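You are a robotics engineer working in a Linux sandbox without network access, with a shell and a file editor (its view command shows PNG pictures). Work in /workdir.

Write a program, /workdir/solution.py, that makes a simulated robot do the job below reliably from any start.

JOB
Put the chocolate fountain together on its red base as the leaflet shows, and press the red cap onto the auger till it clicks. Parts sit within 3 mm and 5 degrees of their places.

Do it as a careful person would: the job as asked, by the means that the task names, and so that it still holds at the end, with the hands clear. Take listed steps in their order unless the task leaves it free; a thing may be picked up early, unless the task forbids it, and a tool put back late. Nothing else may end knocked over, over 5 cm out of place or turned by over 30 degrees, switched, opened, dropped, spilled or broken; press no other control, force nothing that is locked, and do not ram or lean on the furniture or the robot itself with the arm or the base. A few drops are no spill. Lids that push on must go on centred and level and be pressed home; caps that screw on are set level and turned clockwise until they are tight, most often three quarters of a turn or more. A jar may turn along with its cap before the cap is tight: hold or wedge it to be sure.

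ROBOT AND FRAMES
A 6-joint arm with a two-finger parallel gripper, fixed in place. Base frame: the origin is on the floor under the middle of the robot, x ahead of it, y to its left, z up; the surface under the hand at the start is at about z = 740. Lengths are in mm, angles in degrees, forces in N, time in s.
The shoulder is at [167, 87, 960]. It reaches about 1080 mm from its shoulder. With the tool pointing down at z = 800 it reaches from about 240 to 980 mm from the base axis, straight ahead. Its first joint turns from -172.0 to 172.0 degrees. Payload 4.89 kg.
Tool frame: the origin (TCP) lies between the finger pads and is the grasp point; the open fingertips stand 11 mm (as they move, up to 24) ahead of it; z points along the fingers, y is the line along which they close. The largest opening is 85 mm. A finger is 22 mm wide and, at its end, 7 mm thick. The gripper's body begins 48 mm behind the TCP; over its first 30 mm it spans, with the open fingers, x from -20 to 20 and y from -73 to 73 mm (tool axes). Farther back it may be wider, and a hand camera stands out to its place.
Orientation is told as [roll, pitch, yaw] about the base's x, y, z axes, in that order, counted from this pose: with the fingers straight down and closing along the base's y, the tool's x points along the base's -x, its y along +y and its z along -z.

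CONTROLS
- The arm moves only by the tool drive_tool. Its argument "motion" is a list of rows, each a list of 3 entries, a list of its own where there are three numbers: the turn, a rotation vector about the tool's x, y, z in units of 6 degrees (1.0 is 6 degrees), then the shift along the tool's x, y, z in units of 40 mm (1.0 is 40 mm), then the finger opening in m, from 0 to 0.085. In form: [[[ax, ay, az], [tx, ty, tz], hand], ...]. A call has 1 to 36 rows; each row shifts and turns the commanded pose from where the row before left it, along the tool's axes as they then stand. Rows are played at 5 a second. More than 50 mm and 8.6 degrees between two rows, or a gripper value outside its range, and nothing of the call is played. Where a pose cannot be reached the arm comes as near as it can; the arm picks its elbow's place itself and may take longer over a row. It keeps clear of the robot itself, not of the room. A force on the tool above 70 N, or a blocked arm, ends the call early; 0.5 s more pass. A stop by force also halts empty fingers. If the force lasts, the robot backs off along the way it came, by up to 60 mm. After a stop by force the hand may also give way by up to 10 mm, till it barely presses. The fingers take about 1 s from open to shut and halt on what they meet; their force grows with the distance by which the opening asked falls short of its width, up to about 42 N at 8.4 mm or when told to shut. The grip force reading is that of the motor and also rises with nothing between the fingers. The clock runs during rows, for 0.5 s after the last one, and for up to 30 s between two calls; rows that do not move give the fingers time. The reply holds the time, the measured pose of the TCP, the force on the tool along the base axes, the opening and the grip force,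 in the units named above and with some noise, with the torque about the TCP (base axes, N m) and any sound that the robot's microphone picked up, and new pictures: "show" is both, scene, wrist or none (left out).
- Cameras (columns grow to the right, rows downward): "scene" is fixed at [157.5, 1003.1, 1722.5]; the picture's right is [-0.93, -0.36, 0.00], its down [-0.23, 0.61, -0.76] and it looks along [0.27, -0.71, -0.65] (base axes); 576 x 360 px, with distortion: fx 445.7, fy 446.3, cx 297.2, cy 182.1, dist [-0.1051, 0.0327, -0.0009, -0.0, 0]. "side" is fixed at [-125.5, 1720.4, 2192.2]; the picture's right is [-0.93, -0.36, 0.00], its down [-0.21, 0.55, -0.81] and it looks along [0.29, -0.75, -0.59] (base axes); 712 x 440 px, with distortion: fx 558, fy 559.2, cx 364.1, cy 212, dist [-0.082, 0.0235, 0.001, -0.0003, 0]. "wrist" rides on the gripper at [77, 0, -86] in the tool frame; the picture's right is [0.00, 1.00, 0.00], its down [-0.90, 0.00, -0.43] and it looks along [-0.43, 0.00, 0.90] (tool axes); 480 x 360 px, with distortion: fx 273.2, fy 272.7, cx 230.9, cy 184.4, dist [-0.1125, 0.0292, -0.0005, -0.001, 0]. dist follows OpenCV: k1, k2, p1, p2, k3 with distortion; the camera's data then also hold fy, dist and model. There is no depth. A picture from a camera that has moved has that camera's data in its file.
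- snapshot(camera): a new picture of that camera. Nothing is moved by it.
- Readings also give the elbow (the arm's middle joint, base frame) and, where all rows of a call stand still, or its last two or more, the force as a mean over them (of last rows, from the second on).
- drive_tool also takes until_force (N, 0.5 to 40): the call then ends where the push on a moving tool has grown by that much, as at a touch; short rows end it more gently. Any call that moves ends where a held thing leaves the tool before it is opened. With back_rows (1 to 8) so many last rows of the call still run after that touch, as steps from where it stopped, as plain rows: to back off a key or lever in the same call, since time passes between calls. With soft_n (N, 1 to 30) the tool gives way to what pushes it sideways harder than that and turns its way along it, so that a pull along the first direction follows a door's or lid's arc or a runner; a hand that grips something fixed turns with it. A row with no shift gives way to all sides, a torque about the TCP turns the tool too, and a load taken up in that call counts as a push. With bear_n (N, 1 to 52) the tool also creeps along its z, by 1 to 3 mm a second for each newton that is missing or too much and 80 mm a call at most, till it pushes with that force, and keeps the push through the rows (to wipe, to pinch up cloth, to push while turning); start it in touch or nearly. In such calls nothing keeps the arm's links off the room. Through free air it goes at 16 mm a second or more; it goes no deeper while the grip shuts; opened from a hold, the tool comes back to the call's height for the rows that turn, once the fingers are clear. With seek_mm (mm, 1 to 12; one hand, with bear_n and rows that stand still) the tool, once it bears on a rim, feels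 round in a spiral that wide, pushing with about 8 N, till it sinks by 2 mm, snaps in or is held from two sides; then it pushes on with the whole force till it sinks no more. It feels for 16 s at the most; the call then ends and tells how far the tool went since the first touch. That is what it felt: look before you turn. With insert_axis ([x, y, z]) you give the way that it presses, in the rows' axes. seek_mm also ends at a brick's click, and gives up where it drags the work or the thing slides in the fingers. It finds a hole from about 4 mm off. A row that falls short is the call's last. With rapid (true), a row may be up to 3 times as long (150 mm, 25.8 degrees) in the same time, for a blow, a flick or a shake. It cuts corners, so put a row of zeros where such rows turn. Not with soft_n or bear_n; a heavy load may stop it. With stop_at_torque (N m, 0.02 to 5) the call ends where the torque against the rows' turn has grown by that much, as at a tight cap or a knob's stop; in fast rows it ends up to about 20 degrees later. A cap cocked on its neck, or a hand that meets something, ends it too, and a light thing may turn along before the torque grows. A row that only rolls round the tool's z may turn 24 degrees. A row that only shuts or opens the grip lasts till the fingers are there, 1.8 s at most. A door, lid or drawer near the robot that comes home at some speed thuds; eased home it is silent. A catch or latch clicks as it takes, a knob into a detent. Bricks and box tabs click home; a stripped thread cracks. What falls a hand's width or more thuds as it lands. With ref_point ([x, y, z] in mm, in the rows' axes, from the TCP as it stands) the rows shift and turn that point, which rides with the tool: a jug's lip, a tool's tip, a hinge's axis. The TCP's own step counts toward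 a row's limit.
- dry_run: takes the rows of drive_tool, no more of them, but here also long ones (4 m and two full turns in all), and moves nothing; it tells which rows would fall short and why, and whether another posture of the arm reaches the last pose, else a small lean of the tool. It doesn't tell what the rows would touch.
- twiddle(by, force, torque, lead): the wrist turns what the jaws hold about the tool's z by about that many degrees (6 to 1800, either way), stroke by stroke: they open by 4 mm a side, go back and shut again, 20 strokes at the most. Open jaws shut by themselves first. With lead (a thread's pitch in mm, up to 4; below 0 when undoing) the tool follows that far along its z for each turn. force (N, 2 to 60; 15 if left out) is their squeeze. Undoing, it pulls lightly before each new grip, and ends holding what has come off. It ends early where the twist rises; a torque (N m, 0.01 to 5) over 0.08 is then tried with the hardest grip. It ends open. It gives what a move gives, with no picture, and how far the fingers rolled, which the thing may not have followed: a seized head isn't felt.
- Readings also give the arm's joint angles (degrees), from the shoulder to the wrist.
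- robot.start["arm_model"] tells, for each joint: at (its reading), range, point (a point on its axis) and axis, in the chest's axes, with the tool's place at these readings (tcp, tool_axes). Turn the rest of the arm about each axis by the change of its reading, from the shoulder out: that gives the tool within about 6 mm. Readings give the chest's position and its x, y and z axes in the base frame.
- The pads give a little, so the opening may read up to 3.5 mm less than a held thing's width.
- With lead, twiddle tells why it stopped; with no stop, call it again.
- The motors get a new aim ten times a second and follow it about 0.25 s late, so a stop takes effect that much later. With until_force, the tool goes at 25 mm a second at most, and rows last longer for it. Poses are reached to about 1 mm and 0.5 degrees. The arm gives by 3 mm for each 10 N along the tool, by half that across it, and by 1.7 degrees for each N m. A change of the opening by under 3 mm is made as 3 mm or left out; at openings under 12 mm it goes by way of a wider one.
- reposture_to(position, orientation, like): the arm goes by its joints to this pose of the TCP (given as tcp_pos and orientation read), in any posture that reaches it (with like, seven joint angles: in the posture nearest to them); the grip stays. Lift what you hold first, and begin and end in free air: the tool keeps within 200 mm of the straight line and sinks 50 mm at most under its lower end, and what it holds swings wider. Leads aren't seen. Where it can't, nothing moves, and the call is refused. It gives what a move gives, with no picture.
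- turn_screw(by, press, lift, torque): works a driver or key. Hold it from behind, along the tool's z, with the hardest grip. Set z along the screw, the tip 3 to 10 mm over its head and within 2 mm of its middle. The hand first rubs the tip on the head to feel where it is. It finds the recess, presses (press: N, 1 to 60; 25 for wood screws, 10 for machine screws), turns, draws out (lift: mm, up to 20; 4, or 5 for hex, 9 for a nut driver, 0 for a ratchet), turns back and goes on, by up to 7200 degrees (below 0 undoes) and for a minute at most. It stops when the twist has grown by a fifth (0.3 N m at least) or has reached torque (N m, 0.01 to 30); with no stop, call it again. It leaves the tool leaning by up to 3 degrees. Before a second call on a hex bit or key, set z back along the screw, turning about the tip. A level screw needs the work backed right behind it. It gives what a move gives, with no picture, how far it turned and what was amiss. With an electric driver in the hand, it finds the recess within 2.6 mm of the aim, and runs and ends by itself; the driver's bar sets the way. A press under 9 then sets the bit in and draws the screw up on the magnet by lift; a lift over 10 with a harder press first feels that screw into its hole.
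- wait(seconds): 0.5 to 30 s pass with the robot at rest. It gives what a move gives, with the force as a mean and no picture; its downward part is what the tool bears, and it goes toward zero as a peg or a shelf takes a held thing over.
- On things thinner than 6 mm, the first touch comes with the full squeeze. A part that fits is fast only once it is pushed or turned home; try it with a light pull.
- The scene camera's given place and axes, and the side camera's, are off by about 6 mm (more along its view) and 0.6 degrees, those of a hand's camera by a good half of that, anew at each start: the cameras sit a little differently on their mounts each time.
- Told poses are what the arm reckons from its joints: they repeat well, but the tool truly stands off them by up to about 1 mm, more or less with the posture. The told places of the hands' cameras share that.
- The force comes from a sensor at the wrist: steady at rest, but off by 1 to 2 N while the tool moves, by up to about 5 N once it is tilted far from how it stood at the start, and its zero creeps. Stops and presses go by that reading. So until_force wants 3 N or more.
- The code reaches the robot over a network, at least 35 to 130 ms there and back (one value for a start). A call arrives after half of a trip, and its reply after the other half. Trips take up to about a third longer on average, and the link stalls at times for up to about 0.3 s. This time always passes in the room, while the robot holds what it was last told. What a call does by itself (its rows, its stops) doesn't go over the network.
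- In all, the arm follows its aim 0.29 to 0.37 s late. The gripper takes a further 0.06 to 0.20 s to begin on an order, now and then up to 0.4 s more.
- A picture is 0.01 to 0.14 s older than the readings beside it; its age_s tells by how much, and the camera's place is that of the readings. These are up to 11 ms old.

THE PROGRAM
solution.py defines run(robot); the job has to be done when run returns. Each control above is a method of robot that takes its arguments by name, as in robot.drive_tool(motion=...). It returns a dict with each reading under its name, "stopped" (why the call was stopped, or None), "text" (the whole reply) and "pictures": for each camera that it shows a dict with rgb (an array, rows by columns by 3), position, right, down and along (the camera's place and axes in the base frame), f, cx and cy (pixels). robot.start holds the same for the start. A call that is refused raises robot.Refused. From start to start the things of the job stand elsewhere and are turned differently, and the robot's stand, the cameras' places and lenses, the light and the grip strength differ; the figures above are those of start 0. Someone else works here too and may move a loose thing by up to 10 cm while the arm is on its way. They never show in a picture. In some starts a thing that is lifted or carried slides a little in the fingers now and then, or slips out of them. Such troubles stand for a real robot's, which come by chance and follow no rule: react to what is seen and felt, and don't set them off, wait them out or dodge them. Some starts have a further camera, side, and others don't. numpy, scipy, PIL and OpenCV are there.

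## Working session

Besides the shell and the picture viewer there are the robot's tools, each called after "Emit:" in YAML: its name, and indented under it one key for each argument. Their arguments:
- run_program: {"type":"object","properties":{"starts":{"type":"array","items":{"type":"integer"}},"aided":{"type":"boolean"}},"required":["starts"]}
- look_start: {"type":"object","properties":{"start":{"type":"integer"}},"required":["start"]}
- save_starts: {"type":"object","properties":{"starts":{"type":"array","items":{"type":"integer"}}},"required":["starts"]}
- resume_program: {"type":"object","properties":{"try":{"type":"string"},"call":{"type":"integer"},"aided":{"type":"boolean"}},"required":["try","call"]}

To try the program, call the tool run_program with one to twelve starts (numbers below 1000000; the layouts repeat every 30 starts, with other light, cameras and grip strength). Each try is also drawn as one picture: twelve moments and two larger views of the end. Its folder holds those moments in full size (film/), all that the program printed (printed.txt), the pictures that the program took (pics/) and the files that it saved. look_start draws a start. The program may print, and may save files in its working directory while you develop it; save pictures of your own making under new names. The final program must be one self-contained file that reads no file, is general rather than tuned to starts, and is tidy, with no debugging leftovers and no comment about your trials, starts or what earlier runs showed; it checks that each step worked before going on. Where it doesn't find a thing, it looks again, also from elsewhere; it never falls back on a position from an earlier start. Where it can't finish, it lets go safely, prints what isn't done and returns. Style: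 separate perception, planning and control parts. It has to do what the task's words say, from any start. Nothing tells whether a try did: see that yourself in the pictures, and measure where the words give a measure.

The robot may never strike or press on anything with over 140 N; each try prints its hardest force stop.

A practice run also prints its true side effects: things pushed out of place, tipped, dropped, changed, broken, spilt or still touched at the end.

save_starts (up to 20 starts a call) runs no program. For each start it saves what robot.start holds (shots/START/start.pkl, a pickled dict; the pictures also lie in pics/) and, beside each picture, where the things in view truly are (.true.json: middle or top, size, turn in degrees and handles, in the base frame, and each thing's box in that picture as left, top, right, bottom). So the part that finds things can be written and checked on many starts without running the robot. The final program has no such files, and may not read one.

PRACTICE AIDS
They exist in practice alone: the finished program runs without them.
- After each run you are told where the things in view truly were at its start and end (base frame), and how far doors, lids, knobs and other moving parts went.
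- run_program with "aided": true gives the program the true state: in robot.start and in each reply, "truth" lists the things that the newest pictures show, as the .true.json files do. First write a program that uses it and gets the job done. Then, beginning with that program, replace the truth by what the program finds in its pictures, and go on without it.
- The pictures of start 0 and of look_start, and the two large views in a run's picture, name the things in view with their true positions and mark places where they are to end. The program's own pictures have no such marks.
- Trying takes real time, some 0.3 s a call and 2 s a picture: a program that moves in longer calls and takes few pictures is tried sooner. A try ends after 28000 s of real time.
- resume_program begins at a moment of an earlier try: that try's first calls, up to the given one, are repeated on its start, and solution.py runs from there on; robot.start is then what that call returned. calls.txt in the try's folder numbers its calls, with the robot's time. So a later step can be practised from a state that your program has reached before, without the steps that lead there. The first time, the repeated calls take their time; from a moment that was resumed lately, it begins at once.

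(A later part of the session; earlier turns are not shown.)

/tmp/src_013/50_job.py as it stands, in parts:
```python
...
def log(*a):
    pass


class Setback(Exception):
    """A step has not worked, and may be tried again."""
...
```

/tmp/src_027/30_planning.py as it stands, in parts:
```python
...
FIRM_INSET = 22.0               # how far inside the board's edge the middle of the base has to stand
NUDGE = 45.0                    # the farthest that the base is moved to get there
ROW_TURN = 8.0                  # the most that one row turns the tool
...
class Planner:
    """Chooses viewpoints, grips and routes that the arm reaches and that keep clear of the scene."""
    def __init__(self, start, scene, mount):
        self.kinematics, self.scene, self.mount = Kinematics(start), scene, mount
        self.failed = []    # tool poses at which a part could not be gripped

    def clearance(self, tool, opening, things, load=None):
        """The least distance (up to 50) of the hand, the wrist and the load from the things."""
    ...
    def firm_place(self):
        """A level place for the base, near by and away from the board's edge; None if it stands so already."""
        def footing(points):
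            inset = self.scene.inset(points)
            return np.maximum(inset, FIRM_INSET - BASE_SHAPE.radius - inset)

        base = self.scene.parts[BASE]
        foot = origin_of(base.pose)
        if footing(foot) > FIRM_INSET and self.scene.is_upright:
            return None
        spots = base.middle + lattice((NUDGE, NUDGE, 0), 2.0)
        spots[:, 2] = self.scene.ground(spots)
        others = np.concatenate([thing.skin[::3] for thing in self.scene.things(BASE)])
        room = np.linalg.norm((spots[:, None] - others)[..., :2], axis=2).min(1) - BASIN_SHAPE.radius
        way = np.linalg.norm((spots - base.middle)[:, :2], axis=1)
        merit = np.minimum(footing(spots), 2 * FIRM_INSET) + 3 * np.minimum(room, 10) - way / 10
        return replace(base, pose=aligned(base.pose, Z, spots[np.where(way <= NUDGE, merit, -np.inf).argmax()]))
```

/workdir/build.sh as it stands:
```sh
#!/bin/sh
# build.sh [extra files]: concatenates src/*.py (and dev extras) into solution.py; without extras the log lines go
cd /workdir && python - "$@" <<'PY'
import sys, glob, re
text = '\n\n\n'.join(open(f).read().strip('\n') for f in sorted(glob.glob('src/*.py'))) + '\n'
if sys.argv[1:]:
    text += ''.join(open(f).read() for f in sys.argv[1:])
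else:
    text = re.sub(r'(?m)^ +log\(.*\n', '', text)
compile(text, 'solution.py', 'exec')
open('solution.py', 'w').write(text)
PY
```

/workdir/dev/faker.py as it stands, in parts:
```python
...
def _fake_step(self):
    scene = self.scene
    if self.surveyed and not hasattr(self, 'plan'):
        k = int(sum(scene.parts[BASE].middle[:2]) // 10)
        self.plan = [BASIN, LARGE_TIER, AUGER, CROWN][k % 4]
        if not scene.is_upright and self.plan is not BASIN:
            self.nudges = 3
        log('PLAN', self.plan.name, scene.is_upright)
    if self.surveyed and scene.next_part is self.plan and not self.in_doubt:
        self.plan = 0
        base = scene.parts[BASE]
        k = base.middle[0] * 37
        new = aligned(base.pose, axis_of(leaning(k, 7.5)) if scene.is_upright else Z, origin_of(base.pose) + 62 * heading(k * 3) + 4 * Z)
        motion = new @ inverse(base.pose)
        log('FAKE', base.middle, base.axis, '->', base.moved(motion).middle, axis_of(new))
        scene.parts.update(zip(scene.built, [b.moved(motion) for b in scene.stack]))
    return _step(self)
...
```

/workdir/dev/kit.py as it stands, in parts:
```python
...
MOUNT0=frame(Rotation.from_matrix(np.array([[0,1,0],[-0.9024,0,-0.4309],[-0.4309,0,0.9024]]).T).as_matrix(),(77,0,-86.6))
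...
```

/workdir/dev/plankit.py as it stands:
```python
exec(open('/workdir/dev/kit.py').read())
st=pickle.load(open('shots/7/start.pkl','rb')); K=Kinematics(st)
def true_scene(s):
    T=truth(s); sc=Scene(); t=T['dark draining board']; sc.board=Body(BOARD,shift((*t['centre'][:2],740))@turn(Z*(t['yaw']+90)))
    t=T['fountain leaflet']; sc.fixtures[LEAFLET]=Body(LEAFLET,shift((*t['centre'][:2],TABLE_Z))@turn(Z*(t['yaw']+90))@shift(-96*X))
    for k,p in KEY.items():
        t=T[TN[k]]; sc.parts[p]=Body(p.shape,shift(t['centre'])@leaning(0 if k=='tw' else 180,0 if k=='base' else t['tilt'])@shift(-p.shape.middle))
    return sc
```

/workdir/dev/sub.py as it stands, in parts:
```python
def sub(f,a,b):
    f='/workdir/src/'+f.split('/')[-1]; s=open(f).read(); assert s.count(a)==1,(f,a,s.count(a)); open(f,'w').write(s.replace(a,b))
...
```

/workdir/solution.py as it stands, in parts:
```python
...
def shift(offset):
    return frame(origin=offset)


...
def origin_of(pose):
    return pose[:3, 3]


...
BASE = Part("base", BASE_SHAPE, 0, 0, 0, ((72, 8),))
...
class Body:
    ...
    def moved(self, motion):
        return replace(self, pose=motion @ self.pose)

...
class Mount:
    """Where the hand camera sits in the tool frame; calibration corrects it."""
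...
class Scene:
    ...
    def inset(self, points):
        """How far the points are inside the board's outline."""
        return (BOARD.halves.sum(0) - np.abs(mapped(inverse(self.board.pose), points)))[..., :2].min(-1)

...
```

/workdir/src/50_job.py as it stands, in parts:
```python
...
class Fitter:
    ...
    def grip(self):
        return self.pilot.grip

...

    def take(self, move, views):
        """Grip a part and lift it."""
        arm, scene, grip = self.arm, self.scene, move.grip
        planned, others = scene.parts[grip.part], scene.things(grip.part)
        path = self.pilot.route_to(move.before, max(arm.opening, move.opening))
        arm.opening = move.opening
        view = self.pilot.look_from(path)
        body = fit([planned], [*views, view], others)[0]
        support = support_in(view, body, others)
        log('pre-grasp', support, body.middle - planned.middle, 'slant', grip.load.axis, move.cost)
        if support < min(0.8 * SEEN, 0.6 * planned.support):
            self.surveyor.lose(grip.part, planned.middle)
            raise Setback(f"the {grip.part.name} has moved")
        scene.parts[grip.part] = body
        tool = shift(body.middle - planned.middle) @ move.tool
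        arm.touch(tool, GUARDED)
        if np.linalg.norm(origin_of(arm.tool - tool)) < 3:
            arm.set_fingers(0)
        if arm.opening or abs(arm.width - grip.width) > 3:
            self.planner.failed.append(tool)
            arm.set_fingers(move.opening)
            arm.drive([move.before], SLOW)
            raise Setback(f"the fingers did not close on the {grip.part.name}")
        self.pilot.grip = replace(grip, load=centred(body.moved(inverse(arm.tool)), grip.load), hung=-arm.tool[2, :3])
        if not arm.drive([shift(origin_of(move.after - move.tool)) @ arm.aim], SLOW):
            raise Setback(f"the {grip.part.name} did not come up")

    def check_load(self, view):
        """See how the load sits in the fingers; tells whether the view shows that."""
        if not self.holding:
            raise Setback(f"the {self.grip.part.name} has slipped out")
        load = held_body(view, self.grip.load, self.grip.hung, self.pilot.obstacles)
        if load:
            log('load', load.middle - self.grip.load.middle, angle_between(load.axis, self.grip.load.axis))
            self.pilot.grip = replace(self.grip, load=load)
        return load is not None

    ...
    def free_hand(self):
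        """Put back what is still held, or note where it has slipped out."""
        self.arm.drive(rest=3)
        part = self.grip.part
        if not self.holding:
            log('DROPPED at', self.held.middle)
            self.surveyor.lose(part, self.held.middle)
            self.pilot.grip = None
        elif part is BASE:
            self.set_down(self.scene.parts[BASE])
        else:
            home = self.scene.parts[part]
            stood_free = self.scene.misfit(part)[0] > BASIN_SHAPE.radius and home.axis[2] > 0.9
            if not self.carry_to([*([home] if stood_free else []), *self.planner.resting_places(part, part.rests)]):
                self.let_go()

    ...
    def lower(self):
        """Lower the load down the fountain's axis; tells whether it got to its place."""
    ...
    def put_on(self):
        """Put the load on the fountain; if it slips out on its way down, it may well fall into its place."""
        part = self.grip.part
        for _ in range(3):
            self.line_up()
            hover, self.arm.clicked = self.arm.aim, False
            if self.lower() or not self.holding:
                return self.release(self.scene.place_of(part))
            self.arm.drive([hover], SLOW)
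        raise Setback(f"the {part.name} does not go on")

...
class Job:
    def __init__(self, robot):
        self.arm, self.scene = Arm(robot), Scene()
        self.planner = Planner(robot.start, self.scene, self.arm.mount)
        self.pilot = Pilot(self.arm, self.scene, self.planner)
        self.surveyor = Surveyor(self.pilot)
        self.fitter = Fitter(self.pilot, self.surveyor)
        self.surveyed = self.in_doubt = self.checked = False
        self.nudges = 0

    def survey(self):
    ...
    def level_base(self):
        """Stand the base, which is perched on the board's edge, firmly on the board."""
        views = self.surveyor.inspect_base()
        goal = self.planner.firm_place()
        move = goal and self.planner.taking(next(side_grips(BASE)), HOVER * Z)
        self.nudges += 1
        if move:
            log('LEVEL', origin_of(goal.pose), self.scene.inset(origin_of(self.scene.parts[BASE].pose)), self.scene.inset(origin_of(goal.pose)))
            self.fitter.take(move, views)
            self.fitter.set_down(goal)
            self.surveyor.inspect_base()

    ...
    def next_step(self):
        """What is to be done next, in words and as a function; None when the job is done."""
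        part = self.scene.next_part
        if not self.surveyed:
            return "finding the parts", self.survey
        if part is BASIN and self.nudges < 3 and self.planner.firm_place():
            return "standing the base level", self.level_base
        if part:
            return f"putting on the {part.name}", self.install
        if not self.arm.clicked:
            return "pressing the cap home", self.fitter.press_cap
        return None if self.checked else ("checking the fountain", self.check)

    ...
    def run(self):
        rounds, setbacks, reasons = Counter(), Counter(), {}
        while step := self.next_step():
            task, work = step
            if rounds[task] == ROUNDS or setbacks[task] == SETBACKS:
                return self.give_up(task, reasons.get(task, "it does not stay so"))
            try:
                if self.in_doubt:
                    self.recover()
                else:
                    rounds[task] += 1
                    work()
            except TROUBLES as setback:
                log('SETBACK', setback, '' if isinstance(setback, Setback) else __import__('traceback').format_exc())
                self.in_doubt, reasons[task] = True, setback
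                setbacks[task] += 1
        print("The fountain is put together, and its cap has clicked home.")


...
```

```bash
cd /workdir && python - <<'E'
exec(open('/workdir/dev/sub.py').read())
sub('30_planning.py','''        self.failed = []    # tool poses at which a part could not be gripped
''','''        self.failed = []         # tool poses at which a part could not be gripped
        self.nudged_from = []    # where the base stood each time that it was to be moved
''')
sub('30_planning.py','''        way = np.linalg.norm((spots - base.middle)[:, :2], axis=1)
''','''        homes = [base.middle, *(home for home in self.nudged_from if np.linalg.norm(home - base.middle) < NUDGE + 5)]
        way = np.linalg.norm((spots[:, None] - homes)[..., :2], axis=2).max(1)
''')
sub('30_planning.py','# the farthest that the base is moved to get there','# the farthest that the base is moved, in all, to get there')
sub('50_job.py','''        self.nudges = 0
''','')
sub('50_job.py','''        self.nudges += 1
''','''        self.planner.nudged_from.append(self.scene.parts[BASE].middle)
''')
sub('50_job.py','self.nudges < 3','len(self.planner.nudged_from) < 3')
sub('50_job.py','''    def take(self, move, views):
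''','''    def has_lost_load(self):
        """Tells, and reports, whether the load has slipped out."""
        if not self.holding:
            print(f"The {self.grip.part.name} has slipped out of the fingers.")
        return not self.holding

    def take(self, move, views):
''')
sub('50_job.py','''        if not self.holding:
            log('DROPPED at\'''','''        if self.has_lost_load():
            log('DROPPED at\'''')
sub('50_job.py','''            raise Setback(f"the {self.grip.part.name} has slipped out")
''','''            raise Setback(f"the {self.grip.part.name} is no longer held")
''')
sub('50_job.py','if self.lower() or not self.holding:','if self.lower() or self.has_lost_load():')
sub('50_job.py','''                self.in_doubt, reasons[task] = True, setback
''','''                print(f"Setback while {task}: {setback}.")
                self.in_doubt, reasons[task] = True, setback
''')
E
sed -i 's/self.nudges = 3/self.planner.nudged_from = [Z*1e4]*3/' dev/faker.py
./build.sh && python dev/lint.py; diff dev/solution_028.py solution.py
cat > /tmp/t9.py <<'E'
exec(open('/workdir/dev/plankit.py').read())
for s in (3,9,15):
    sc=true_scene(s); sc.clutter=0; pl=Planner(st,sc,Mount(MOUNT0)); b=sc.parts[BASE]
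    g=pl.firm_place(); print(s,(g.middle-b.middle).round(1),sc.inset(origin_of(g.pose)).round())
    pl.nudged_from.append(b.middle); sc.parts[BASE]=b.moved(shift((g.middle-b.middle)*0.4))
    g=pl.firm_place(); print('  again',g and ((g.middle-b.middle).round(1),sc.inset(origin_of(g.pose)).round()))
E
python /tmp/t9.py
```

```text
missing attrs set()
unused set()
long lines []
1049c1049
< NUDGE = 45.0                    # the farthest that the base is moved to get there
---
> NUDGE = 45.0                    # the farthest that the base is moved, in all, to get there
1199c1199,1200
<         self.failed = []    # tool poses at which a part could not be gripped
---
>         self.failed = []         # tool poses at which a part could not be gripped
>         self.nudged_from = []    # where the base stood each time that it was to be moved
1394c1395,1396
<         way = np.linalg.norm((spots - base.middle)[:, :2], axis=1)
---
>         homes = [base.middle, *(home for home in self.nudged_from if np.linalg.norm(home - base.middle) < NUDGE + 5)]
>         way = np.linalg.norm((spots[:, None] - homes)[..., :2], axis=2).max(1)
1689a1692,1697
>     def has_lost_load(self):
>         """Tells, and reports, whether the load has slipped out."""
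>         if not self.holding:
>             print(f"The {self.grip.part.name} has slipped out of the fingers.")
>         return not self.holding
> 
1719c1727
<             raise Setback(f"the {self.grip.part.name} has slipped out")
---
>             raise Setback(f"the {self.grip.part.name} is no longer held")
1766c1774
<         if not self.holding:
---
>         if self.has_lost_load():
1840c1848
<             if self.lower() or not self.holding:
---
>             if self.lower() or self.has_lost_load():
1880d1887
<         self.nudges = 0
1891c1898
<         self.nudges += 1
---
>         self.planner.nudged_from.append(self.scene.parts[BASE].middle)
1927c1934
<         if part is BASIN and self.nudges < 3 and self.planner.firm_place():
---
>         if part is BASIN and len(self.planner.nudged_from) < 3 and self.planner.firm_place():
1965a1973
>                 print(f"Setback while {task}: {setback}.")
3 [44.  0.  4.] 34.0
  again (array([43.6,  0. ,  4. ]), np.float64(34.0))
9 [38.  0.  0.] 44.0
  again (array([39.2,  0. ,  0. ]), np.float64(45.0))
15 [42.  0.  2.] 45.0
  again (array([40.8,  4. ,  2. ]), np.float64(44.0))
```

```bash
cd /workdir && cp solution.py dev/solution_029.py; md5sum solution.py
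```

```text
388b125ebbfee0d81dfa6d147d1ee681  solution.py
```

Emit:
run_program:
  starts: [631,634,637,640,643,646,649,652,655,658]

```text
start 631: the program ran to its end; ended at 492 s after 150 calls; force stops 0; side effects: none; picture: runs/029_start631/film.png
truly, at the start (base frame, mm): fountain base middle [633.0, 59.0, 793.0], turned -40.0 degrees; fountain basin middle [744.0, 407.0, 767.0], turned -48.0 degrees; auger middle [849.0, 171.0, 825.0], turned -92.0 degrees; fountain tower middle [850.0, 33.0, 820.0], turned 22.0 degrees; large tier middle [624.0, -314.0, 761.0], turned -80.0 degrees; middle tier middle [653.0, -152.0, 764.0], turned -7.0 degrees; small tier middle [893.0, -241.0, 762.0], turned -102.0 degrees; fountain crown middle [801.0, -167.0, 760.0], turned 176.0 degrees; auger cap middle [891.0, 180.0, 760.0], turned 147.0 degrees
truly, at the end (base frame, mm): fountain base middle [633.0, 59.0, 793.0], turned -40.0 degrees; fountain basin middle [633.0, 60.0, 829.0], turned -85.0 degrees; auger middle [633.0, 60.0, 895.0], turned -110.0 degrees; fountain tower middle [633.0, 60.0, 886.0], turned 26.0 degrees; large tier middle [633.0, 59.0, 872.0], turned -21.0 degrees; middle tier middle [633.0, 60.0, 900.0], turned 10.0 degrees; small tier middle [633.0, 60.0, 927.0], turned -84.0 degrees; fountain crown middle [633.0, 60.0, 960.0], turned -153.0 degrees; auger cap middle [633.0, 60.0, 974.0], turned -110.0 degrees
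Setback while putting on the cap: the cap is not where it was.
The fountain is put together, and its cap has clicked home.

start 634: the program ran to its end; ended at 401 s after 126 calls; force stops 0; side effects: none; picture: runs/029_start634/film.png
truly, at the start (base frame, mm): fountain base middle [570.0, 131.0, 793.0], turned 78.0 degrees; fountain basin middle [592.0, 495.0, 767.0], turned -174.0 degrees; auger middle [742.0, 294.0, 825.0], turned -89.0 degrees; fountain tower middle [846.0, 226.0, 808.0], turned 14.0 degrees; large tier middle [551.0, -198.0, 762.0], turned -142.0 degrees; middle tier middle [571.0, -21.0, 764.0], turned -11.0 degrees; small tier middle [737.0, -158.0, 764.0], turned 47.0 degrees; fountain crown middle [756.0, -44.0, 760.0], turned -150.0 degrees; auger cap middle [745.0, 152.0, 760.0], turned 164.0 degrees; dark draining board middle [650.0, 166.0, 754.0], turned -89.0 degrees
truly, at the end (base frame, mm): fountain base middle [570.0, 131.0, 793.0], turned 78.0 degrees; fountain basin middle [571.0, 131.0, 829.0], turned 153.0 degrees; auger middle [570.0, 131.0, 895.0], turned -99.0 degrees; fountain tower middle [571.0, 131.0, 886.0], turned 7.0 degrees; large tier middle [570.0, 131.0, 872.0], turned -111.0 degrees; middle tier middle [572.0, 131.0, 900.0], turned 32.0 degrees; small tier middle [570.0, 131.0, 927.0], turned 75.0 degrees; fountain crown middle [571.0, 131.0, 960.0], turned -127.0 degrees; auger cap middle [570.0, 131.0, 974.0], turned -49.0 degrees
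The fountain is put together, and its cap has clicked home.

start 637: the program ran to its end; ended at 395 s after 126 calls; force stops 0; side effects: none; picture: runs/029_start637/film.png
truly, at the start (base frame, mm): fountain base middle [659.0, 33.0, 793.0], turned -92.0 degrees; fountain basin middle [627.0, 256.0, 767.0], turned -170.0 degrees; auger middle [803.0, 154.0, 825.0], turned -92.0 degrees; fountain tower middle [806.0, 234.0, 820.0], turned -92.0 degrees; large tier middle [649.0, -316.0, 764.0], turned -103.0 degrees; middle tier middle [561.0, -122.0, 764.0], turned -22.0 degrees; small tier middle [775.0, -271.0, 764.0], turned -92.0 degrees; fountain crown middle [748.0, -172.0, 760.0], turned 94.0 degrees; auger cap middle [788.0, -4.0, 760.0], turned -149.0 degrees; dark draining board middle [704.0, 32.0, 754.0], turned -92.0 degrees
truly, at the end (base frame, mm): fountain base middle [659.0, 33.0, 793.0], turned -92.0 degrees; fountain basin middle [659.0, 34.0, 829.0], turned 162.0 degrees; auger middle [659.0, 33.0, 895.0], turned -94.0 degrees; fountain tower middle [659.0, 33.0, 886.0], turned -99.0 degrees; large tier middle [659.0, 33.0, 872.0], turned -46.0 degrees; middle tier middle [659.0, 33.0, 900.0], turned -5.0 degrees; small tier middle [660.0, 33.0, 927.0], turned -57.0 degrees; fountain crown middle [658.0, 33.0, 960.0], turned 109.0 degrees; auger cap middle [659.0, 33.0, 974.0], turned -49.0 degrees
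The fountain is put together, and its cap has clicked home.

start 640: the program ran to its end; ended at 408 s after 126 calls; force stops 0; side effects: none; picture: runs/029_start640/film.png
truly, at the start (base frame, mm): fountain base middle [525.0, 61.0, 793.0], turned 68.0 degrees; fountain basin middle [484.0, 271.0, 767.0], turned 154.0 degrees; auger middle [681.0, 198.0, 825.0], turned -88.0 degrees; fountain tower middle [787.0, 86.0, 807.0], turned 41.0 degrees; large tier middle [622.0, -234.0, 764.0], turned 95.0 degrees; middle tier middle [527.0, -88.0, 764.0], turned -88.0 degrees; small tier middle [760.0, -270.0, 761.0], turned 62.0 degrees; fountain crown middle [643.0, -72.0, 760.0], turned 150.0 degrees; auger cap middle [764.0, -98.0, 751.0], turned 63.0 degrees; dark draining board middle [591.0, 70.0, 754.0], turned -88.0 degrees; fountain leaflet middle [888.0, 159.0, 873.0], turned -93.0 degrees
truly, at the end (base frame, mm): fountain base middle [525.0, 61.0, 793.0], turned 68.0 degrees; fountain basin middle [526.0, 61.0, 829.0], turned 121.0 degrees; auger middle [525.0, 61.0, 895.0], turned -105.0 degrees; fountain tower middle [525.0, 61.0, 886.0], turned 23.0 degrees; large tier middle [525.0, 61.0, 872.0], turned 131.0 degrees; middle tier middle [525.0, 61.0, 900.0], turned -47.0 degrees; small tier middle [525.0, 61.0, 927.0], turned 80.0 degrees; fountain crown middle [525.0, 61.0, 960.0], turned 138.0 degrees; auger cap middle [525.0, 61.0, 974.0], turned -4.0 degrees
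The fountain is put together, and its cap has clicked home.

start 643: the program ran to its end; ended at 654 s after 180 calls; force stops 0; side effects: none; picture: runs/029_start643/film.png
truly, at the start (base frame, mm): fountain base middle [657.0, 108.0, 793.0], turned -95.0 degrees; fountain basin middle [689.0, 336.0, 767.0], turned 151.0 degrees; auger middle [846.0, 145.0, 825.0], turned -88.0 degrees; fountain tower middle [875.0, 48.0, 820.0], turned -13.0 degrees; large tier middle [647.0, -314.0, 764.0], turned 74.0 degrees; middle tier middle [657.0, -138.0, 764.0], turned 107.0 degrees; small tier middle [851.0, -369.0, 763.0], turned 16.0 degrees; fountain crown middle [881.0, -199.0, 760.0], turned 7.0 degrees; auger cap middle [790.0, -134.0, 760.0], turned -159.0 degrees
truly, at the end (base frame, mm): fountain base middle [657.0, 108.0, 793.0], turned -95.0 degrees; fountain basin middle [658.0, 108.0, 829.0], turned 124.0 degrees; auger middle [658.0, 108.0, 895.0], turned -100.0 degrees; fountain tower middle [657.0, 108.0, 886.0], turned -6.0 degrees; large tier middle [657.0, 108.0, 872.0], turned 111.0 degrees; middle tier middle [657.0, 107.0, 900.0], turned 126.0 degrees; small tier middle [658.0, 108.0, 927.0], turned -65.0 degrees; fountain crown middle [657.0, 108.0, 960.0], turned 33.0 degrees; auger cap middle [658.0, 108.0, 974.0], turned -67.0 degrees
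Setback while putting on the large tier: the arm was stopped on its way.
The large tier has slipped out of the fingers.
Setback while putting on the small tier: the arm was stopped on its way.
The small tier has slipped out of the fingers.
Setback while putting on the small tier: the arm was stopped on its way.
The small tier has slipped out of the fingers.
The fountain is put together, and its cap has clicked home.

start 646: the program ran to its end; ended at 805 s after 233 calls; force stops 0; side effects: none; picture: runs/029_start646/film.png
truly, at the start (base frame, mm): fountain base middle [559.0, 224.0, 789.0], turned 3.0 degrees; fountain basin middle [588.0, 471.0, 767.0], turned 19.0 degrees; auger middle [813.0, 357.0, 825.0], turned -92.0 degrees; fountain tower middle [804.0, 214.0, 820.0], turned 49.0 degrees; large tier middle [628.0, -155.0, 762.0], turned -124.0 degrees; middle tier middle [578.0, 85.0, 764.0], turned 90.0 degrees; small tier middle [812.0, -47.0, 764.0], turned 85.0 degrees; fountain crown middle [838.0, 99.0, 760.0], turned -21.0 degrees; auger cap middle [771.0, 141.0, 760.0], turned 102.0 degrees
truly, at the end (base frame, mm): fountain base middle [603.0, 224.0, 792.0], turned 3.0 degrees; fountain basin middle [603.0, 225.0, 828.0], turned -12.0 degrees; auger middle [603.0, 225.0, 894.0], turned -101.0 degrees; fountain tower middle [603.0, 225.0, 885.0], turned -10.0 degrees; large tier middle [603.0, 224.0, 871.0], turned -80.0 degrees; middle tier middle [603.0, 226.0, 899.0], turned 170.0 degrees; small tier middle [603.0, 225.0, 926.0], turned 112.0 degrees; fountain crown middle [603.0, 225.0, 959.0], turned 6.0 degrees; auger cap middle [603.0, 225.0, 974.0], turned 175.0 degrees
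Setback while putting on the tower: the arm was stopped on its way.
The tower has slipped out of the fingers.
Setback while putting on the tower: the tower is not where it was.
Setback while putting on the tower: the tower is not where it was.
Setback while putting on the tower: the fountain is not where it was.
Setback while putting on the small tier: the small tier did not come up.
The small tier has slipped out of the fingers.
The fountain is put together, and its cap has clicked home.

start 649: the program ran to its end; ended at 403 s after 126 calls; force stops 0; side effects: none; picture: runs/029_start649/film.png
truly, at the start (base frame, mm): fountain base middle [611.0, 128.0, 793.0], turned 29.0 degrees; fountain basin middle [563.0, 360.0, 767.0], turned -137.0 degrees; auger middle [750.0, 175.0, 825.0], turned -90.0 degrees; fountain tower middle [728.0, 264.0, 820.0], turned -24.0 degrees; large tier middle [527.0, -292.0, 762.0], turned -140.0 degrees; middle tier middle [626.0, -98.0, 764.0], turned 71.0 degrees; small tier middle [778.0, -319.0, 762.0], turned -93.0 degrees; fountain crown middle [789.0, -71.0, 760.0], turned -138.0 degrees; auger cap middle [824.0, 9.0, 751.0], turned 120.0 degrees; dark draining board middle [655.0, 50.0, 754.0], turned -90.0 degrees; fountain leaflet middle [940.0, 50.0, 873.0], turned -90.0 degrees
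truly, at the end (base frame, mm): fountain base middle [611.0, 128.0, 793.0], turned 29.0 degrees; fountain basin middle [610.0, 128.0, 829.0], turned -163.0 degrees; auger middle [611.0, 128.0, 895.0], turned -101.0 degrees; fountain tower middle [610.0, 127.0, 886.0], turned -41.0 degrees; large tier middle [610.0, 128.0, 872.0], turned -95.0 degrees; middle tier middle [609.0, 127.0, 900.0], turned 86.0 degrees; small tier middle [610.0, 128.0, 927.0], turned -60.0 degrees; fountain crown middle [610.0, 128.0, 960.0], turned -116.0 degrees; auger cap middle [611.0, 128.0, 974.0], turned 112.0 degrees
The fountain is put together, and its cap has clicked home.

start 652: the program ran to its end; ended at 404 s after 124 calls; force stops 0; side effects: none; picture: runs/029_start652/film.png
truly, at the start (base frame, mm): fountain base middle [587.0, 137.0, 793.0], turned -126.0 degrees; fountain basin middle [663.0, 370.0, 767.0], turned -73.0 degrees; auger middle [803.0, 246.0, 825.0], turned -95.0 degrees; fountain tower middle [809.0, 325.0, 820.0], turned -95.0 degrees; large tier middle [597.0, -184.0, 764.0], turned -150.0 degrees; middle tier middle [616.0, -21.0, 764.0], turned -95.0 degrees; small tier middle [810.0, -161.0, 764.0], turned -130.0 degrees; fountain crown middle [788.0, 140.0, 760.0], turned 80.0 degrees; auger cap middle [848.0, 22.0, 751.0], turned 15.0 degrees
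truly, at the end (base frame, mm): fountain base middle [587.0, 137.0, 793.0], turned -126.0 degrees; fountain basin middle [587.0, 137.0, 829.0], turned -101.0 degrees; auger middle [587.0, 137.0, 895.0], turned -101.0 degrees; fountain tower middle [587.0, 137.0, 886.0], turned -103.0 degrees; large tier middle [587.0, 137.0, 872.0], turned -114.0 degrees; middle tier middle [587.0, 137.0, 900.0], turned -55.0 degrees; small tier middle [587.0, 137.0, 927.0], turned -106.0 degrees; fountain crown middle [586.0, 137.0, 960.0], turned 115.0 degrees; auger cap middle [587.0, 137.0, 974.0], turned -48.0 degrees
The fountain is put together, and its cap has clicked home.

start 655: the program ran to its end; ended at 422 s after 129 calls; force stops 0; side effects: none; picture: runs/029_start655/film.png
truly, at the start (base frame, mm): fountain base middle [719.0, 131.0, 793.0], turned -90.0 degrees; fountain basin middle [717.0, 328.0, 767.0], turned -4.0 degrees; auger middle [860.0, 255.0, 825.0], turned -90.0 degrees; fountain tower middle [860.0, 335.0, 820.0], turned -90.0 degrees; large tier middle [661.0, -194.0, 764.0], turned 178.0 degrees; middle tier middle [650.0, -13.0, 764.0], turned -17.0 degrees; small tier middle [835.0, -151.0, 764.0], turned -174.0 degrees; fountain crown middle [895.0, 22.0, 760.0], turned -13.0 degrees; auger cap middle [875.0, 161.0, 760.0], turned -116.0 degrees; dark draining board middle [764.0, 131.0, 754.0], turned -90.0 degrees
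truly, at the end (base frame, mm): fountain base middle [719.0, 131.0, 793.0], turned -90.0 degrees; fountain basin middle [720.0, 131.0, 829.0], turned -13.0 degrees; auger middle [720.0, 131.0, 895.0], turned -96.0 degrees; fountain tower middle [721.0, 131.0, 886.0], turned -95.0 degrees; large tier middle [720.0, 130.0, 872.0], turned 168.0 degrees; middle tier middle [720.0, 131.0, 900.0], turned 44.0 degrees; small tier middle [721.0, 131.0, 927.0], turned -156.0 degrees; fountain crown middle [721.0, 131.0, 960.0], turned -9.0 degrees; auger cap middle [720.0, 131.0, 974.0], turned -172.0 degrees
The fountain is put together, and its cap has clicked home.

start 658: the program ran to its end; ended at 465 s after 137 calls; force stops 0; side effects: none; picture: runs/029_start658/film.png
truly, at the start (base frame, mm): fountain base middle [660.0, 84.0, 793.0], turned 138.0 degrees; fountain basin middle [624.0, 300.0, 767.0], turned -155.0 degrees; auger middle [861.0, 186.0, 825.0], turned -91.0 degrees; fountain tower middle [890.0, 125.0, 820.0], turned -20.0 degrees; large tier middle [683.0, -275.0, 764.0], turned -40.0 degrees; middle tier middle [735.0, -98.0, 764.0], turned -11.0 degrees; small tier middle [861.0, -327.0, 763.0], turned 28.0 degrees; fountain crown middle [883.0, -136.0, 760.0], turned 94.0 degrees; auger cap middle [900.0, -49.0, 760.0], turned -129.0 degrees
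truly, at the end (base frame, mm): fountain base middle [660.0, 84.0, 793.0], turned 138.0 degrees; fountain basin middle [659.0, 83.0, 829.0], turned 174.0 degrees; auger middle [660.0, 83.0, 895.0], turned -53.0 degrees; fountain tower middle [659.0, 83.0, 886.0], turned -24.0 degrees; large tier middle [659.0, 83.0, 872.0], turned 29.0 degrees; middle tier middle [659.0, 83.0, 900.0], turned 14.0 degrees; small tier middle [658.0, 83.0, 927.0], turned 84.0 degrees; fountain crown middle [659.0, 83.0, 960.0], turned 127.0 degrees; auger cap middle [660.0, 83.0, 974.0], turned -172.0 degrees
Setback while putting on the small tier: the small tier has moved.
The fountain is put together, and its cap has clicked home.
```

```bash
cd /workdir; md5sum solution.py
```

```text
388b125ebbfee0d81dfa6d147d1ee681  solution.py
```

Emit:
run_program:
  starts: [662,665,668,671,674,677,680,683,686,689]

```text
start 662: the program ran to its end; ended at 408 s after 128 calls; force stops 0; side effects: none; picture: runs/030_start662/film.png
truly, at the start (base frame, mm): fountain base middle [681.0, 62.0, 793.0], turned -91.0 degrees; fountain basin middle [664.0, 349.0, 767.0], turned -118.0 degrees; auger middle [802.0, 135.0, 825.0], turned -92.0 degrees; fountain tower middle [813.0, 53.0, 820.0], turned -69.0 degrees; large tier middle [627.0, -314.0, 764.0], turned 39.0 degrees; middle tier middle [579.0, -129.0, 764.0], turned 63.0 degrees; small tier middle [836.0, -305.0, 763.0], turned 106.0 degrees; fountain crown middle [759.0, -127.0, 760.0], turned 85.0 degrees; auger cap middle [893.0, -128.0, 751.0], turned 156.0 degrees; dark draining board middle [702.0, 14.0, 754.0], turned -92.0 degrees
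truly, at the end (base frame, mm): fountain base middle [681.0, 62.0, 793.0], turned -91.0 degrees; fountain basin middle [681.0, 62.0, 829.0], turned -154.0 degrees; auger middle [681.0, 62.0, 895.0], turned -101.0 degrees; fountain tower middle [681.0, 61.0, 886.0], turned -108.0 degrees; large tier middle [681.0, 61.0, 872.0], turned 65.0 degrees; middle tier middle [680.0, 61.0, 900.0], turned 91.0 degrees; small tier middle [681.0, 62.0, 927.0], turned 128.0 degrees; fountain crown middle [680.0, 61.0, 960.0], turned 95.0 degrees; auger cap middle [681.0, 62.0, 974.0], turned -133.0 degrees
The fountain is put together, and its cap has clicked home.

start 665: the program ran to its end; ended at 636 s after 176 calls; force stops 0; side effects: none; picture: runs/030_start665/film.png
truly, at the start (base frame, mm): fountain base middle [713.0, 273.0, 793.0], turned -33.0 degrees; fountain basin middle [624.0, 486.0, 767.0], turned 86.0 degrees; auger middle [839.0, 340.0, 825.0], turned -91.0 degrees; fountain tower middle [840.0, 420.0, 820.0], turned -91.0 degrees; large tier middle [683.0, -175.0, 763.0], turned -56.0 degrees; middle tier middle [689.0, 101.0, 764.0], turned 103.0 degrees; small tier middle [641.0, -22.0, 764.0], turned 118.0 degrees; fountain crown middle [862.0, 188.0, 760.0], turned -51.0 degrees; auger cap middle [851.0, 272.0, 760.0], turned -127.0 degrees; dark draining board middle [743.0, 216.0, 754.0], turned -91.0 degrees
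truly, at the end (base frame, mm): fountain base middle [713.0, 273.0, 793.0], turned -33.0 degrees; fountain basin middle [713.0, 273.0, 829.0], turned 65.0 degrees; auger middle [713.0, 273.0, 895.0], turned -93.0 degrees; fountain tower middle [713.0, 273.0, 886.0], turned -109.0 degrees; large tier middle [712.0, 273.0, 872.0], turned -15.0 degrees; middle tier middle [713.0, 273.0, 900.0], turned 111.0 degrees; small tier middle [713.0, 273.0, 927.0], turned 157.0 degrees; fountain crown middle [713.0, 273.0, 960.0], turned -66.0 degrees; auger cap middle [713.0, 273.0, 974.0], turned 156.0 degrees
Setback while putting on the large tier: the large tier has moved.
Setback while putting on the large tier: the arm was stopped on its way.
The large tier has slipped out of the fingers.
Setback while putting on the small tier: the arm was stopped on its way.
The small tier has slipped out of the fingers.
The fountain is put together, and its cap has clicked home.

start 668: the program ran to its end; ended at 401 s after 123 calls; force stops 0; side effects: none; picture: runs/030_start668/film.png
truly, at the start (base frame, mm): fountain base middle [553.0, 44.0, 793.0], turned -72.0 degrees; fountain basin middle [561.0, 305.0, 767.0], turned 177.0 degrees; auger middle [755.0, 160.0, 825.0], turned -91.0 degrees; fountain tower middle [707.0, 242.0, 820.0], turned 179.0 degrees; large tier middle [532.0, -326.0, 761.0], turned 95.0 degrees; middle tier middle [631.0, -116.0, 764.0], turned -168.0 degrees; small tier middle [687.0, -266.0, 764.0], turned 104.0 degrees; fountain crown middle [751.0, -136.0, 760.0], turned -110.0 degrees; auger cap middle [673.0, 125.0, 760.0], turned 175.0 degrees; dark draining board middle [658.0, 37.0, 754.0], turned -91.0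 degrees; fountain leaflet middle [923.0, 43.0, 873.0], turned -91.0 degrees
truly, at the end (base frame, mm): fountain base middle [553.0, 44.0, 793.0], turned -72.0 degrees; fountain basin middle [553.0, 45.0, 829.0], turned 138.0 degrees; auger middle [553.0, 44.0, 895.0], turned -77.0 degrees; fountain tower middle [553.0, 45.0, 886.0], turned 154.0 degrees; large tier middle [554.0, 45.0, 872.0], turned 124.0 degrees; middle tier middle [553.0, 45.0, 900.0], turned -153.0 degrees; small tier middle [554.0, 45.0, 927.0], turned 129.0 degrees; fountain crown middle [554.0, 45.0, 960.0], turned -111.0 degrees; auger cap middle [553.0, 44.0, 974.0], turned 149.0 degrees
The fountain is put together, and its cap has clicked home.

start 671: the program ran to its end; ended at 778 s after 217 calls; force stops 0; side effects: none; picture: runs/030_start671/film.png
truly, at the start (base frame, mm): fountain base middle [602.0, 305.0, 789.0], turned 89.0 degrees; fountain basin middle [806.0, 528.0, 767.0], turned -167.0 degrees; auger middle [850.0, 326.0, 825.0], turned -89.0 degrees; fountain tower middle [880.0, 258.0, 820.0], turned 1.0 degrees; large tier middle [652.0, -126.0, 764.0], turned 113.0 degrees; middle tier middle [642.0, 55.0, 764.0], turned -69.0 degrees; small tier middle [838.0, -195.0, 761.0], turned -23.0 degrees; fountain crown middle [868.0, 26.0, 760.0], turned 145.0 degrees; auger cap middle [931.0, 216.0, 751.0], turned 14.0 degrees; dark draining board middle [757.0, 200.0, 754.0], turned -89.0 degrees
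truly, at the end (base frame, mm): fountain base middle [646.0, 312.0, 792.0], turned 89.0 degrees; fountain basin middle [647.0, 313.0, 828.0], turned -168.0 degrees; auger middle [646.0, 313.0, 894.0], turned -48.0 degrees; fountain tower middle [647.0, 312.0, 885.0], turned 23.0 degrees; large tier middle [647.0, 312.0, 871.0], turned 113.0 degrees; middle tier middle [647.0, 312.0, 899.0], turned -52.0 degrees; small tier middle [647.0, 312.0, 926.0], turned 30.0 degrees; fountain crown middle [647.0, 313.0, 959.0], turned -162.0 degrees; auger cap middle [646.0, 313.0, 974.0], turned 42.0 degrees
Setback while putting on the large tier: the arm was stopped on its way.
The large tier has slipped out of the fingers.
Setback while putting on the small tier: the arm was stopped on its way.
The small tier has slipped out of the fingers.
Setback while putting on the crown: the arm was stopped on its way.
The crown has slipped out of the fingers.
Setback while putting on the cap: the cap is not where it was.
The fountain is put together, and its cap has clicked home.

start 674: the program ran to its end; ended at 439 s after 139 calls; force stops 0; side effects: none; picture: runs/030_start674/film.png
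truly, at the start (base frame, mm): fountain base middle [456.0, -1.0, 790.0], turned 75.0 degrees; fountain basin middle [561.0, 365.0, 767.0], turned -4.0 degrees; auger middle [702.0, 123.0, 825.0], turned -93.0 degrees; fountain tower middle [590.0, -17.0, 820.0], turned 64.0 degrees; large tier middle [483.0, -283.0, 764.0], turned 78.0 degrees; middle tier middle [520.0, -147.0, 764.0], turned -93.0 degrees; small tier middle [615.0, -334.0, 764.0], turned -121.0 degrees; fountain crown middle [704.0, -86.0, 760.0], turned -96.0 degrees; auger cap middle [656.0, 103.0, 760.0], turned 138.0 degrees; dark draining board middle [599.0, 4.0, 754.0], turned -93.0 degrees
truly, at the end (base frame, mm): fountain base middle [485.0, 33.0, 792.0], turned 77.0 degrees; fountain basin middle [485.0, 33.0, 828.0], turned -35.0 degrees; auger middle [484.0, 33.0, 894.0], turned -104.0 degrees; fountain tower middle [485.0, 34.0, 885.0], turned 42.0 degrees; large tier middle [484.0, 34.0, 871.0], turned 126.0 degrees; middle tier middle [485.0, 33.0, 899.0], turned -82.0 degrees; small tier middle [485.0, 33.0, 926.0], turned -99.0 degrees; fountain crown middle [484.0, 34.0, 959.0], turned -90.0 degrees; auger cap middle [484.0, 33.0, 974.0], turned -26.0 degrees
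The fountain is put together, and its cap has clicked home.

start 677: the program ran to its end; ended at 581 s after 177 calls; force stops 0; side effects: none; picture: runs/030_start677/film.png
truly, at the start (base frame, mm): fountain base middle [464.0, 7.0, 790.0], turned -12.0 degrees; fountain basin middle [531.0, 199.0, 767.0], turned -90.0 degrees; auger middle [700.0, 125.0, 825.0], turned -90.0 degrees; fountain tower middle [700.0, 205.0, 820.0], turned -90.0 degrees; large tier middle [532.0, -394.0, 762.0], turned -52.0 degrees; middle tier middle [585.0, -140.0, 764.0], turned 98.0 degrees; small tier middle [724.0, -334.0, 764.0], turned 129.0 degrees; fountain crown middle [616.0, 26.0, 760.0], turned -19.0 degrees; auger cap middle [759.0, 131.0, 751.0], turned 44.0 degrees; dark draining board middle [605.0, 0.0, 754.0], turned -90.0 degrees
truly, at the end (base frame, mm): fountain base middle [503.0, -11.0, 792.0], turned -11.0 degrees; fountain basin middle [504.0, -10.0, 828.0], turned -119.0 degrees; auger middle [503.0, -10.0, 894.0], turned -102.0 degrees; fountain tower middle [504.0, -10.0, 885.0], turned -93.0 degrees; large tier middle [504.0, -10.0, 871.0], turned 8.0 degrees; middle tier middle [503.0, -10.0, 899.0], turned 98.0 degrees; small tier middle [504.0, -10.0, 926.0], turned 138.0 degrees; fountain crown middle [503.0, -10.0, 959.0], turned -39.0 degrees; auger cap middle [503.0, -10.0, 974.0], turned -17.0 degrees
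Setback while putting on the basin: the basin has moved.
Setback while putting on the cap: the fingers did not close on the cap.
The fountain is put together, and its cap has clicked home.

start 680: the program ran to its end; ended at 412 s after 126 calls; force stops 0; side effects: none; picture: runs/030_start680/film.png
truly, at the start (base frame, mm): fountain base middle [604.0, 261.0, 793.0], turned -67.0 degrees; fountain basin middle [578.0, 575.0, 767.0], turned 155.0 degrees; auger middle [750.0, 337.0, 825.0], turned -88.0 degrees; fountain tower middle [748.0, 417.0, 820.0], turned -88.0 degrees; large tier middle [564.0, -98.0, 764.0], turned 102.0 degrees; middle tier middle [622.0, 75.0, 764.0], turned -82.0 degrees; small tier middle [766.0, -182.0, 762.0], turned 21.0 degrees; fountain crown middle [746.0, 205.0, 760.0], turned -105.0 degrees; auger cap middle [725.0, 136.0, 760.0], turned 133.0 degrees
truly, at the end (base frame, mm): fountain base middle [604.0, 261.0, 793.0], turned -67.0 degrees; fountain basin middle [604.0, 261.0, 829.0], turned 140.0 degrees; auger middle [604.0, 261.0, 895.0], turned -136.0 degrees; fountain tower middle [604.0, 261.0, 886.0], turned -94.0 degrees; large tier middle [604.0, 261.0, 872.0], turned 127.0 degrees; middle tier middle [604.0, 262.0, 900.0], turned -59.0 degrees; small tier middle [604.0, 261.0, 927.0], turned 69.0 degrees; fountain crown middle [604.0, 261.0, 960.0], turned -26.0 degrees; auger cap middle [604.0, 261.0, 974.0], turned 178.0 degrees
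The fountain is put together, and its cap has clicked home.

start 683: the program ran to its end; ended at 562 s after 162 calls; force stops 0; side effects: none; picture: runs/030_start683/film.png
truly, at the start (base frame, mm): fountain base middle [497.0, 175.0, 793.0], turned 17.0 degrees; fountain basin middle [489.0, 446.0, 767.0], turned 28.0 degrees; auger middle [694.0, 232.0, 825.0], turned -88.0 degrees; fountain tower middle [797.0, 77.0, 808.0], turned -82.0 degrees; large tier middle [459.0, -216.0, 762.0], turned 52.0 degrees; middle tier middle [542.0, -24.0, 764.0], turned 29.0 degrees; small tier middle [751.0, -271.0, 761.0], turned 65.0 degrees; fountain crown middle [671.0, 171.0, 760.0], turned 169.0 degrees; auger cap middle [686.0, -63.0, 760.0], turned 130.0 degrees; dark draining board middle [603.0, 104.0, 754.0], turned -88.0 degrees; fountain leaflet middle [894.0, 81.0, 873.0], turned -89.0 degrees
truly, at the end (base frame, mm): fountain base middle [497.0, 175.0, 793.0], turned 17.0 degrees; fountain basin middle [497.0, 175.0, 829.0], turned -3.0 degrees; auger middle [497.0, 175.0, 895.0], turned -95.0 degrees; fountain tower middle [498.0, 176.0, 886.0], turned -78.0 degrees; large tier middle [497.0, 176.0, 872.0], turned 113.0 degrees; middle tier middle [498.0, 176.0, 900.0], turned 52.0 degrees; small tier middle [497.0, 175.0, 927.0], turned 104.0 degrees; fountain crown middle [498.0, 176.0, 960.0], turned 125.0 degrees; auger cap middle [497.0, 175.0, 974.0], turned 27.0 degrees
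Setback while putting on the large tier: the arm was stopped on its way.
The large tier has slipped out of the fingers.
Setback while putting on the large tier: the arm was stopped on its way.
The large tier has slipped out of the fingers.
The fountain is put together, and its cap has clicked home.

start 686: the program ran to its end; ended at 538 s after 157 calls; force stops 0; side effects: none; picture: runs/030_start686/film.png
truly, at the start (base frame, mm): fountain base middle [636.0, 203.0, 791.0], turned -3.0 degrees; fountain basin middle [709.0, 501.0, 767.0], turned 23.0 degrees; auger middle [849.0, 278.0, 825.0], turned -90.0 degrees; fountain tower middle [871.0, 135.0, 820.0], turned 79.0 degrees; large tier middle [736.0, -145.0, 764.0], turned -85.0 degrees; middle tier middle [619.0, 8.0, 764.0], turned 162.0 degrees; small tier middle [874.0, -238.0, 761.0], turned -115.0 degrees; fountain crown middle [834.0, -23.0, 760.0], turned -177.0 degrees; auger cap middle [892.0, 215.0, 760.0], turned -4.0 degrees
truly, at the end (base frame, mm): fountain base middle [661.0, 203.0, 793.0], turned -3.0 degrees; fountain basin middle [661.0, 204.0, 829.0], turned 1.0 degrees; auger middle [661.0, 203.0, 895.0], turned -91.0 degrees; fountain tower middle [660.0, 204.0, 886.0], turned 89.0 degrees; large tier middle [659.0, 204.0, 872.0], turned -69.0 degrees; middle tier middle [659.0, 204.0, 900.0], turned -179.0 degrees; small tier middle [660.0, 204.0, 927.0], turned -68.0 degrees; fountain crown middle [660.0, 204.0, 960.0], turned -169.0 degrees; auger cap middle [661.0, 203.0, 974.0], turned -174.0 degrees
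Setback while putting on the small tier: the fingers did not close on the small tier.
The fountain is put together, and its cap has clicked home.

start 689: the program ran to its end; ended at 476 s after 145 calls; force stops 0; side effects: none; picture: runs/030_start689/film.png
truly, at the start (base frame, mm): fountain base middle [722.0, 240.0, 793.0], turned -103.0 degrees; fountain basin middle [681.0, 486.0, 767.0], turned -14.0 degrees; auger middle [851.0, 275.0, 825.0], turned -91.0 degrees; fountain tower middle [863.0, 373.0, 820.0], turned 101.0 degrees; large tier middle [696.0, -230.0, 764.0], turned 118.0 degrees; middle tier middle [706.0, 1.0, 764.0], turned -113.0 degrees; small tier middle [857.0, -182.0, 764.0], turned 168.0 degrees; fountain crown middle [822.0, -3.0, 760.0], turned 49.0 degrees; auger cap middle [888.0, 216.0, 760.0], turned 145.0 degrees; dark draining board middle [755.0, 151.0, 754.0], turned -91.0 degrees
truly, at the end (base frame, mm): fountain base middle [722.0, 240.0, 793.0], turned -103.0 degrees; fountain basin middle [722.0, 240.0, 829.0], turned -32.0 degrees; auger middle [722.0, 240.0, 895.0], turned -90.0 degrees; fountain tower middle [722.0, 239.0, 886.0], turned 101.0 degrees; large tier middle [721.0, 239.0, 872.0], turned 170.0 degrees; middle tier middle [722.0, 239.0, 900.0], turned -122.0 degrees; small tier middle [723.0, 239.0, 927.0], turned -169.0 degrees; fountain crown middle [721.0, 240.0, 960.0], turned 60.0 degrees; auger cap middle [722.0, 240.0, 974.0], turned -48.0 degrees
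Setback while putting on the small tier: the small tier did not come up.
The small tier has slipped out of the fingers.
The fountain is put together, and its cap has clicked home.
```

```bash
cd /workdir; md5sum solution.py
```

```text
388b125ebbfee0d81dfa6d147d1ee681  solution.py
```

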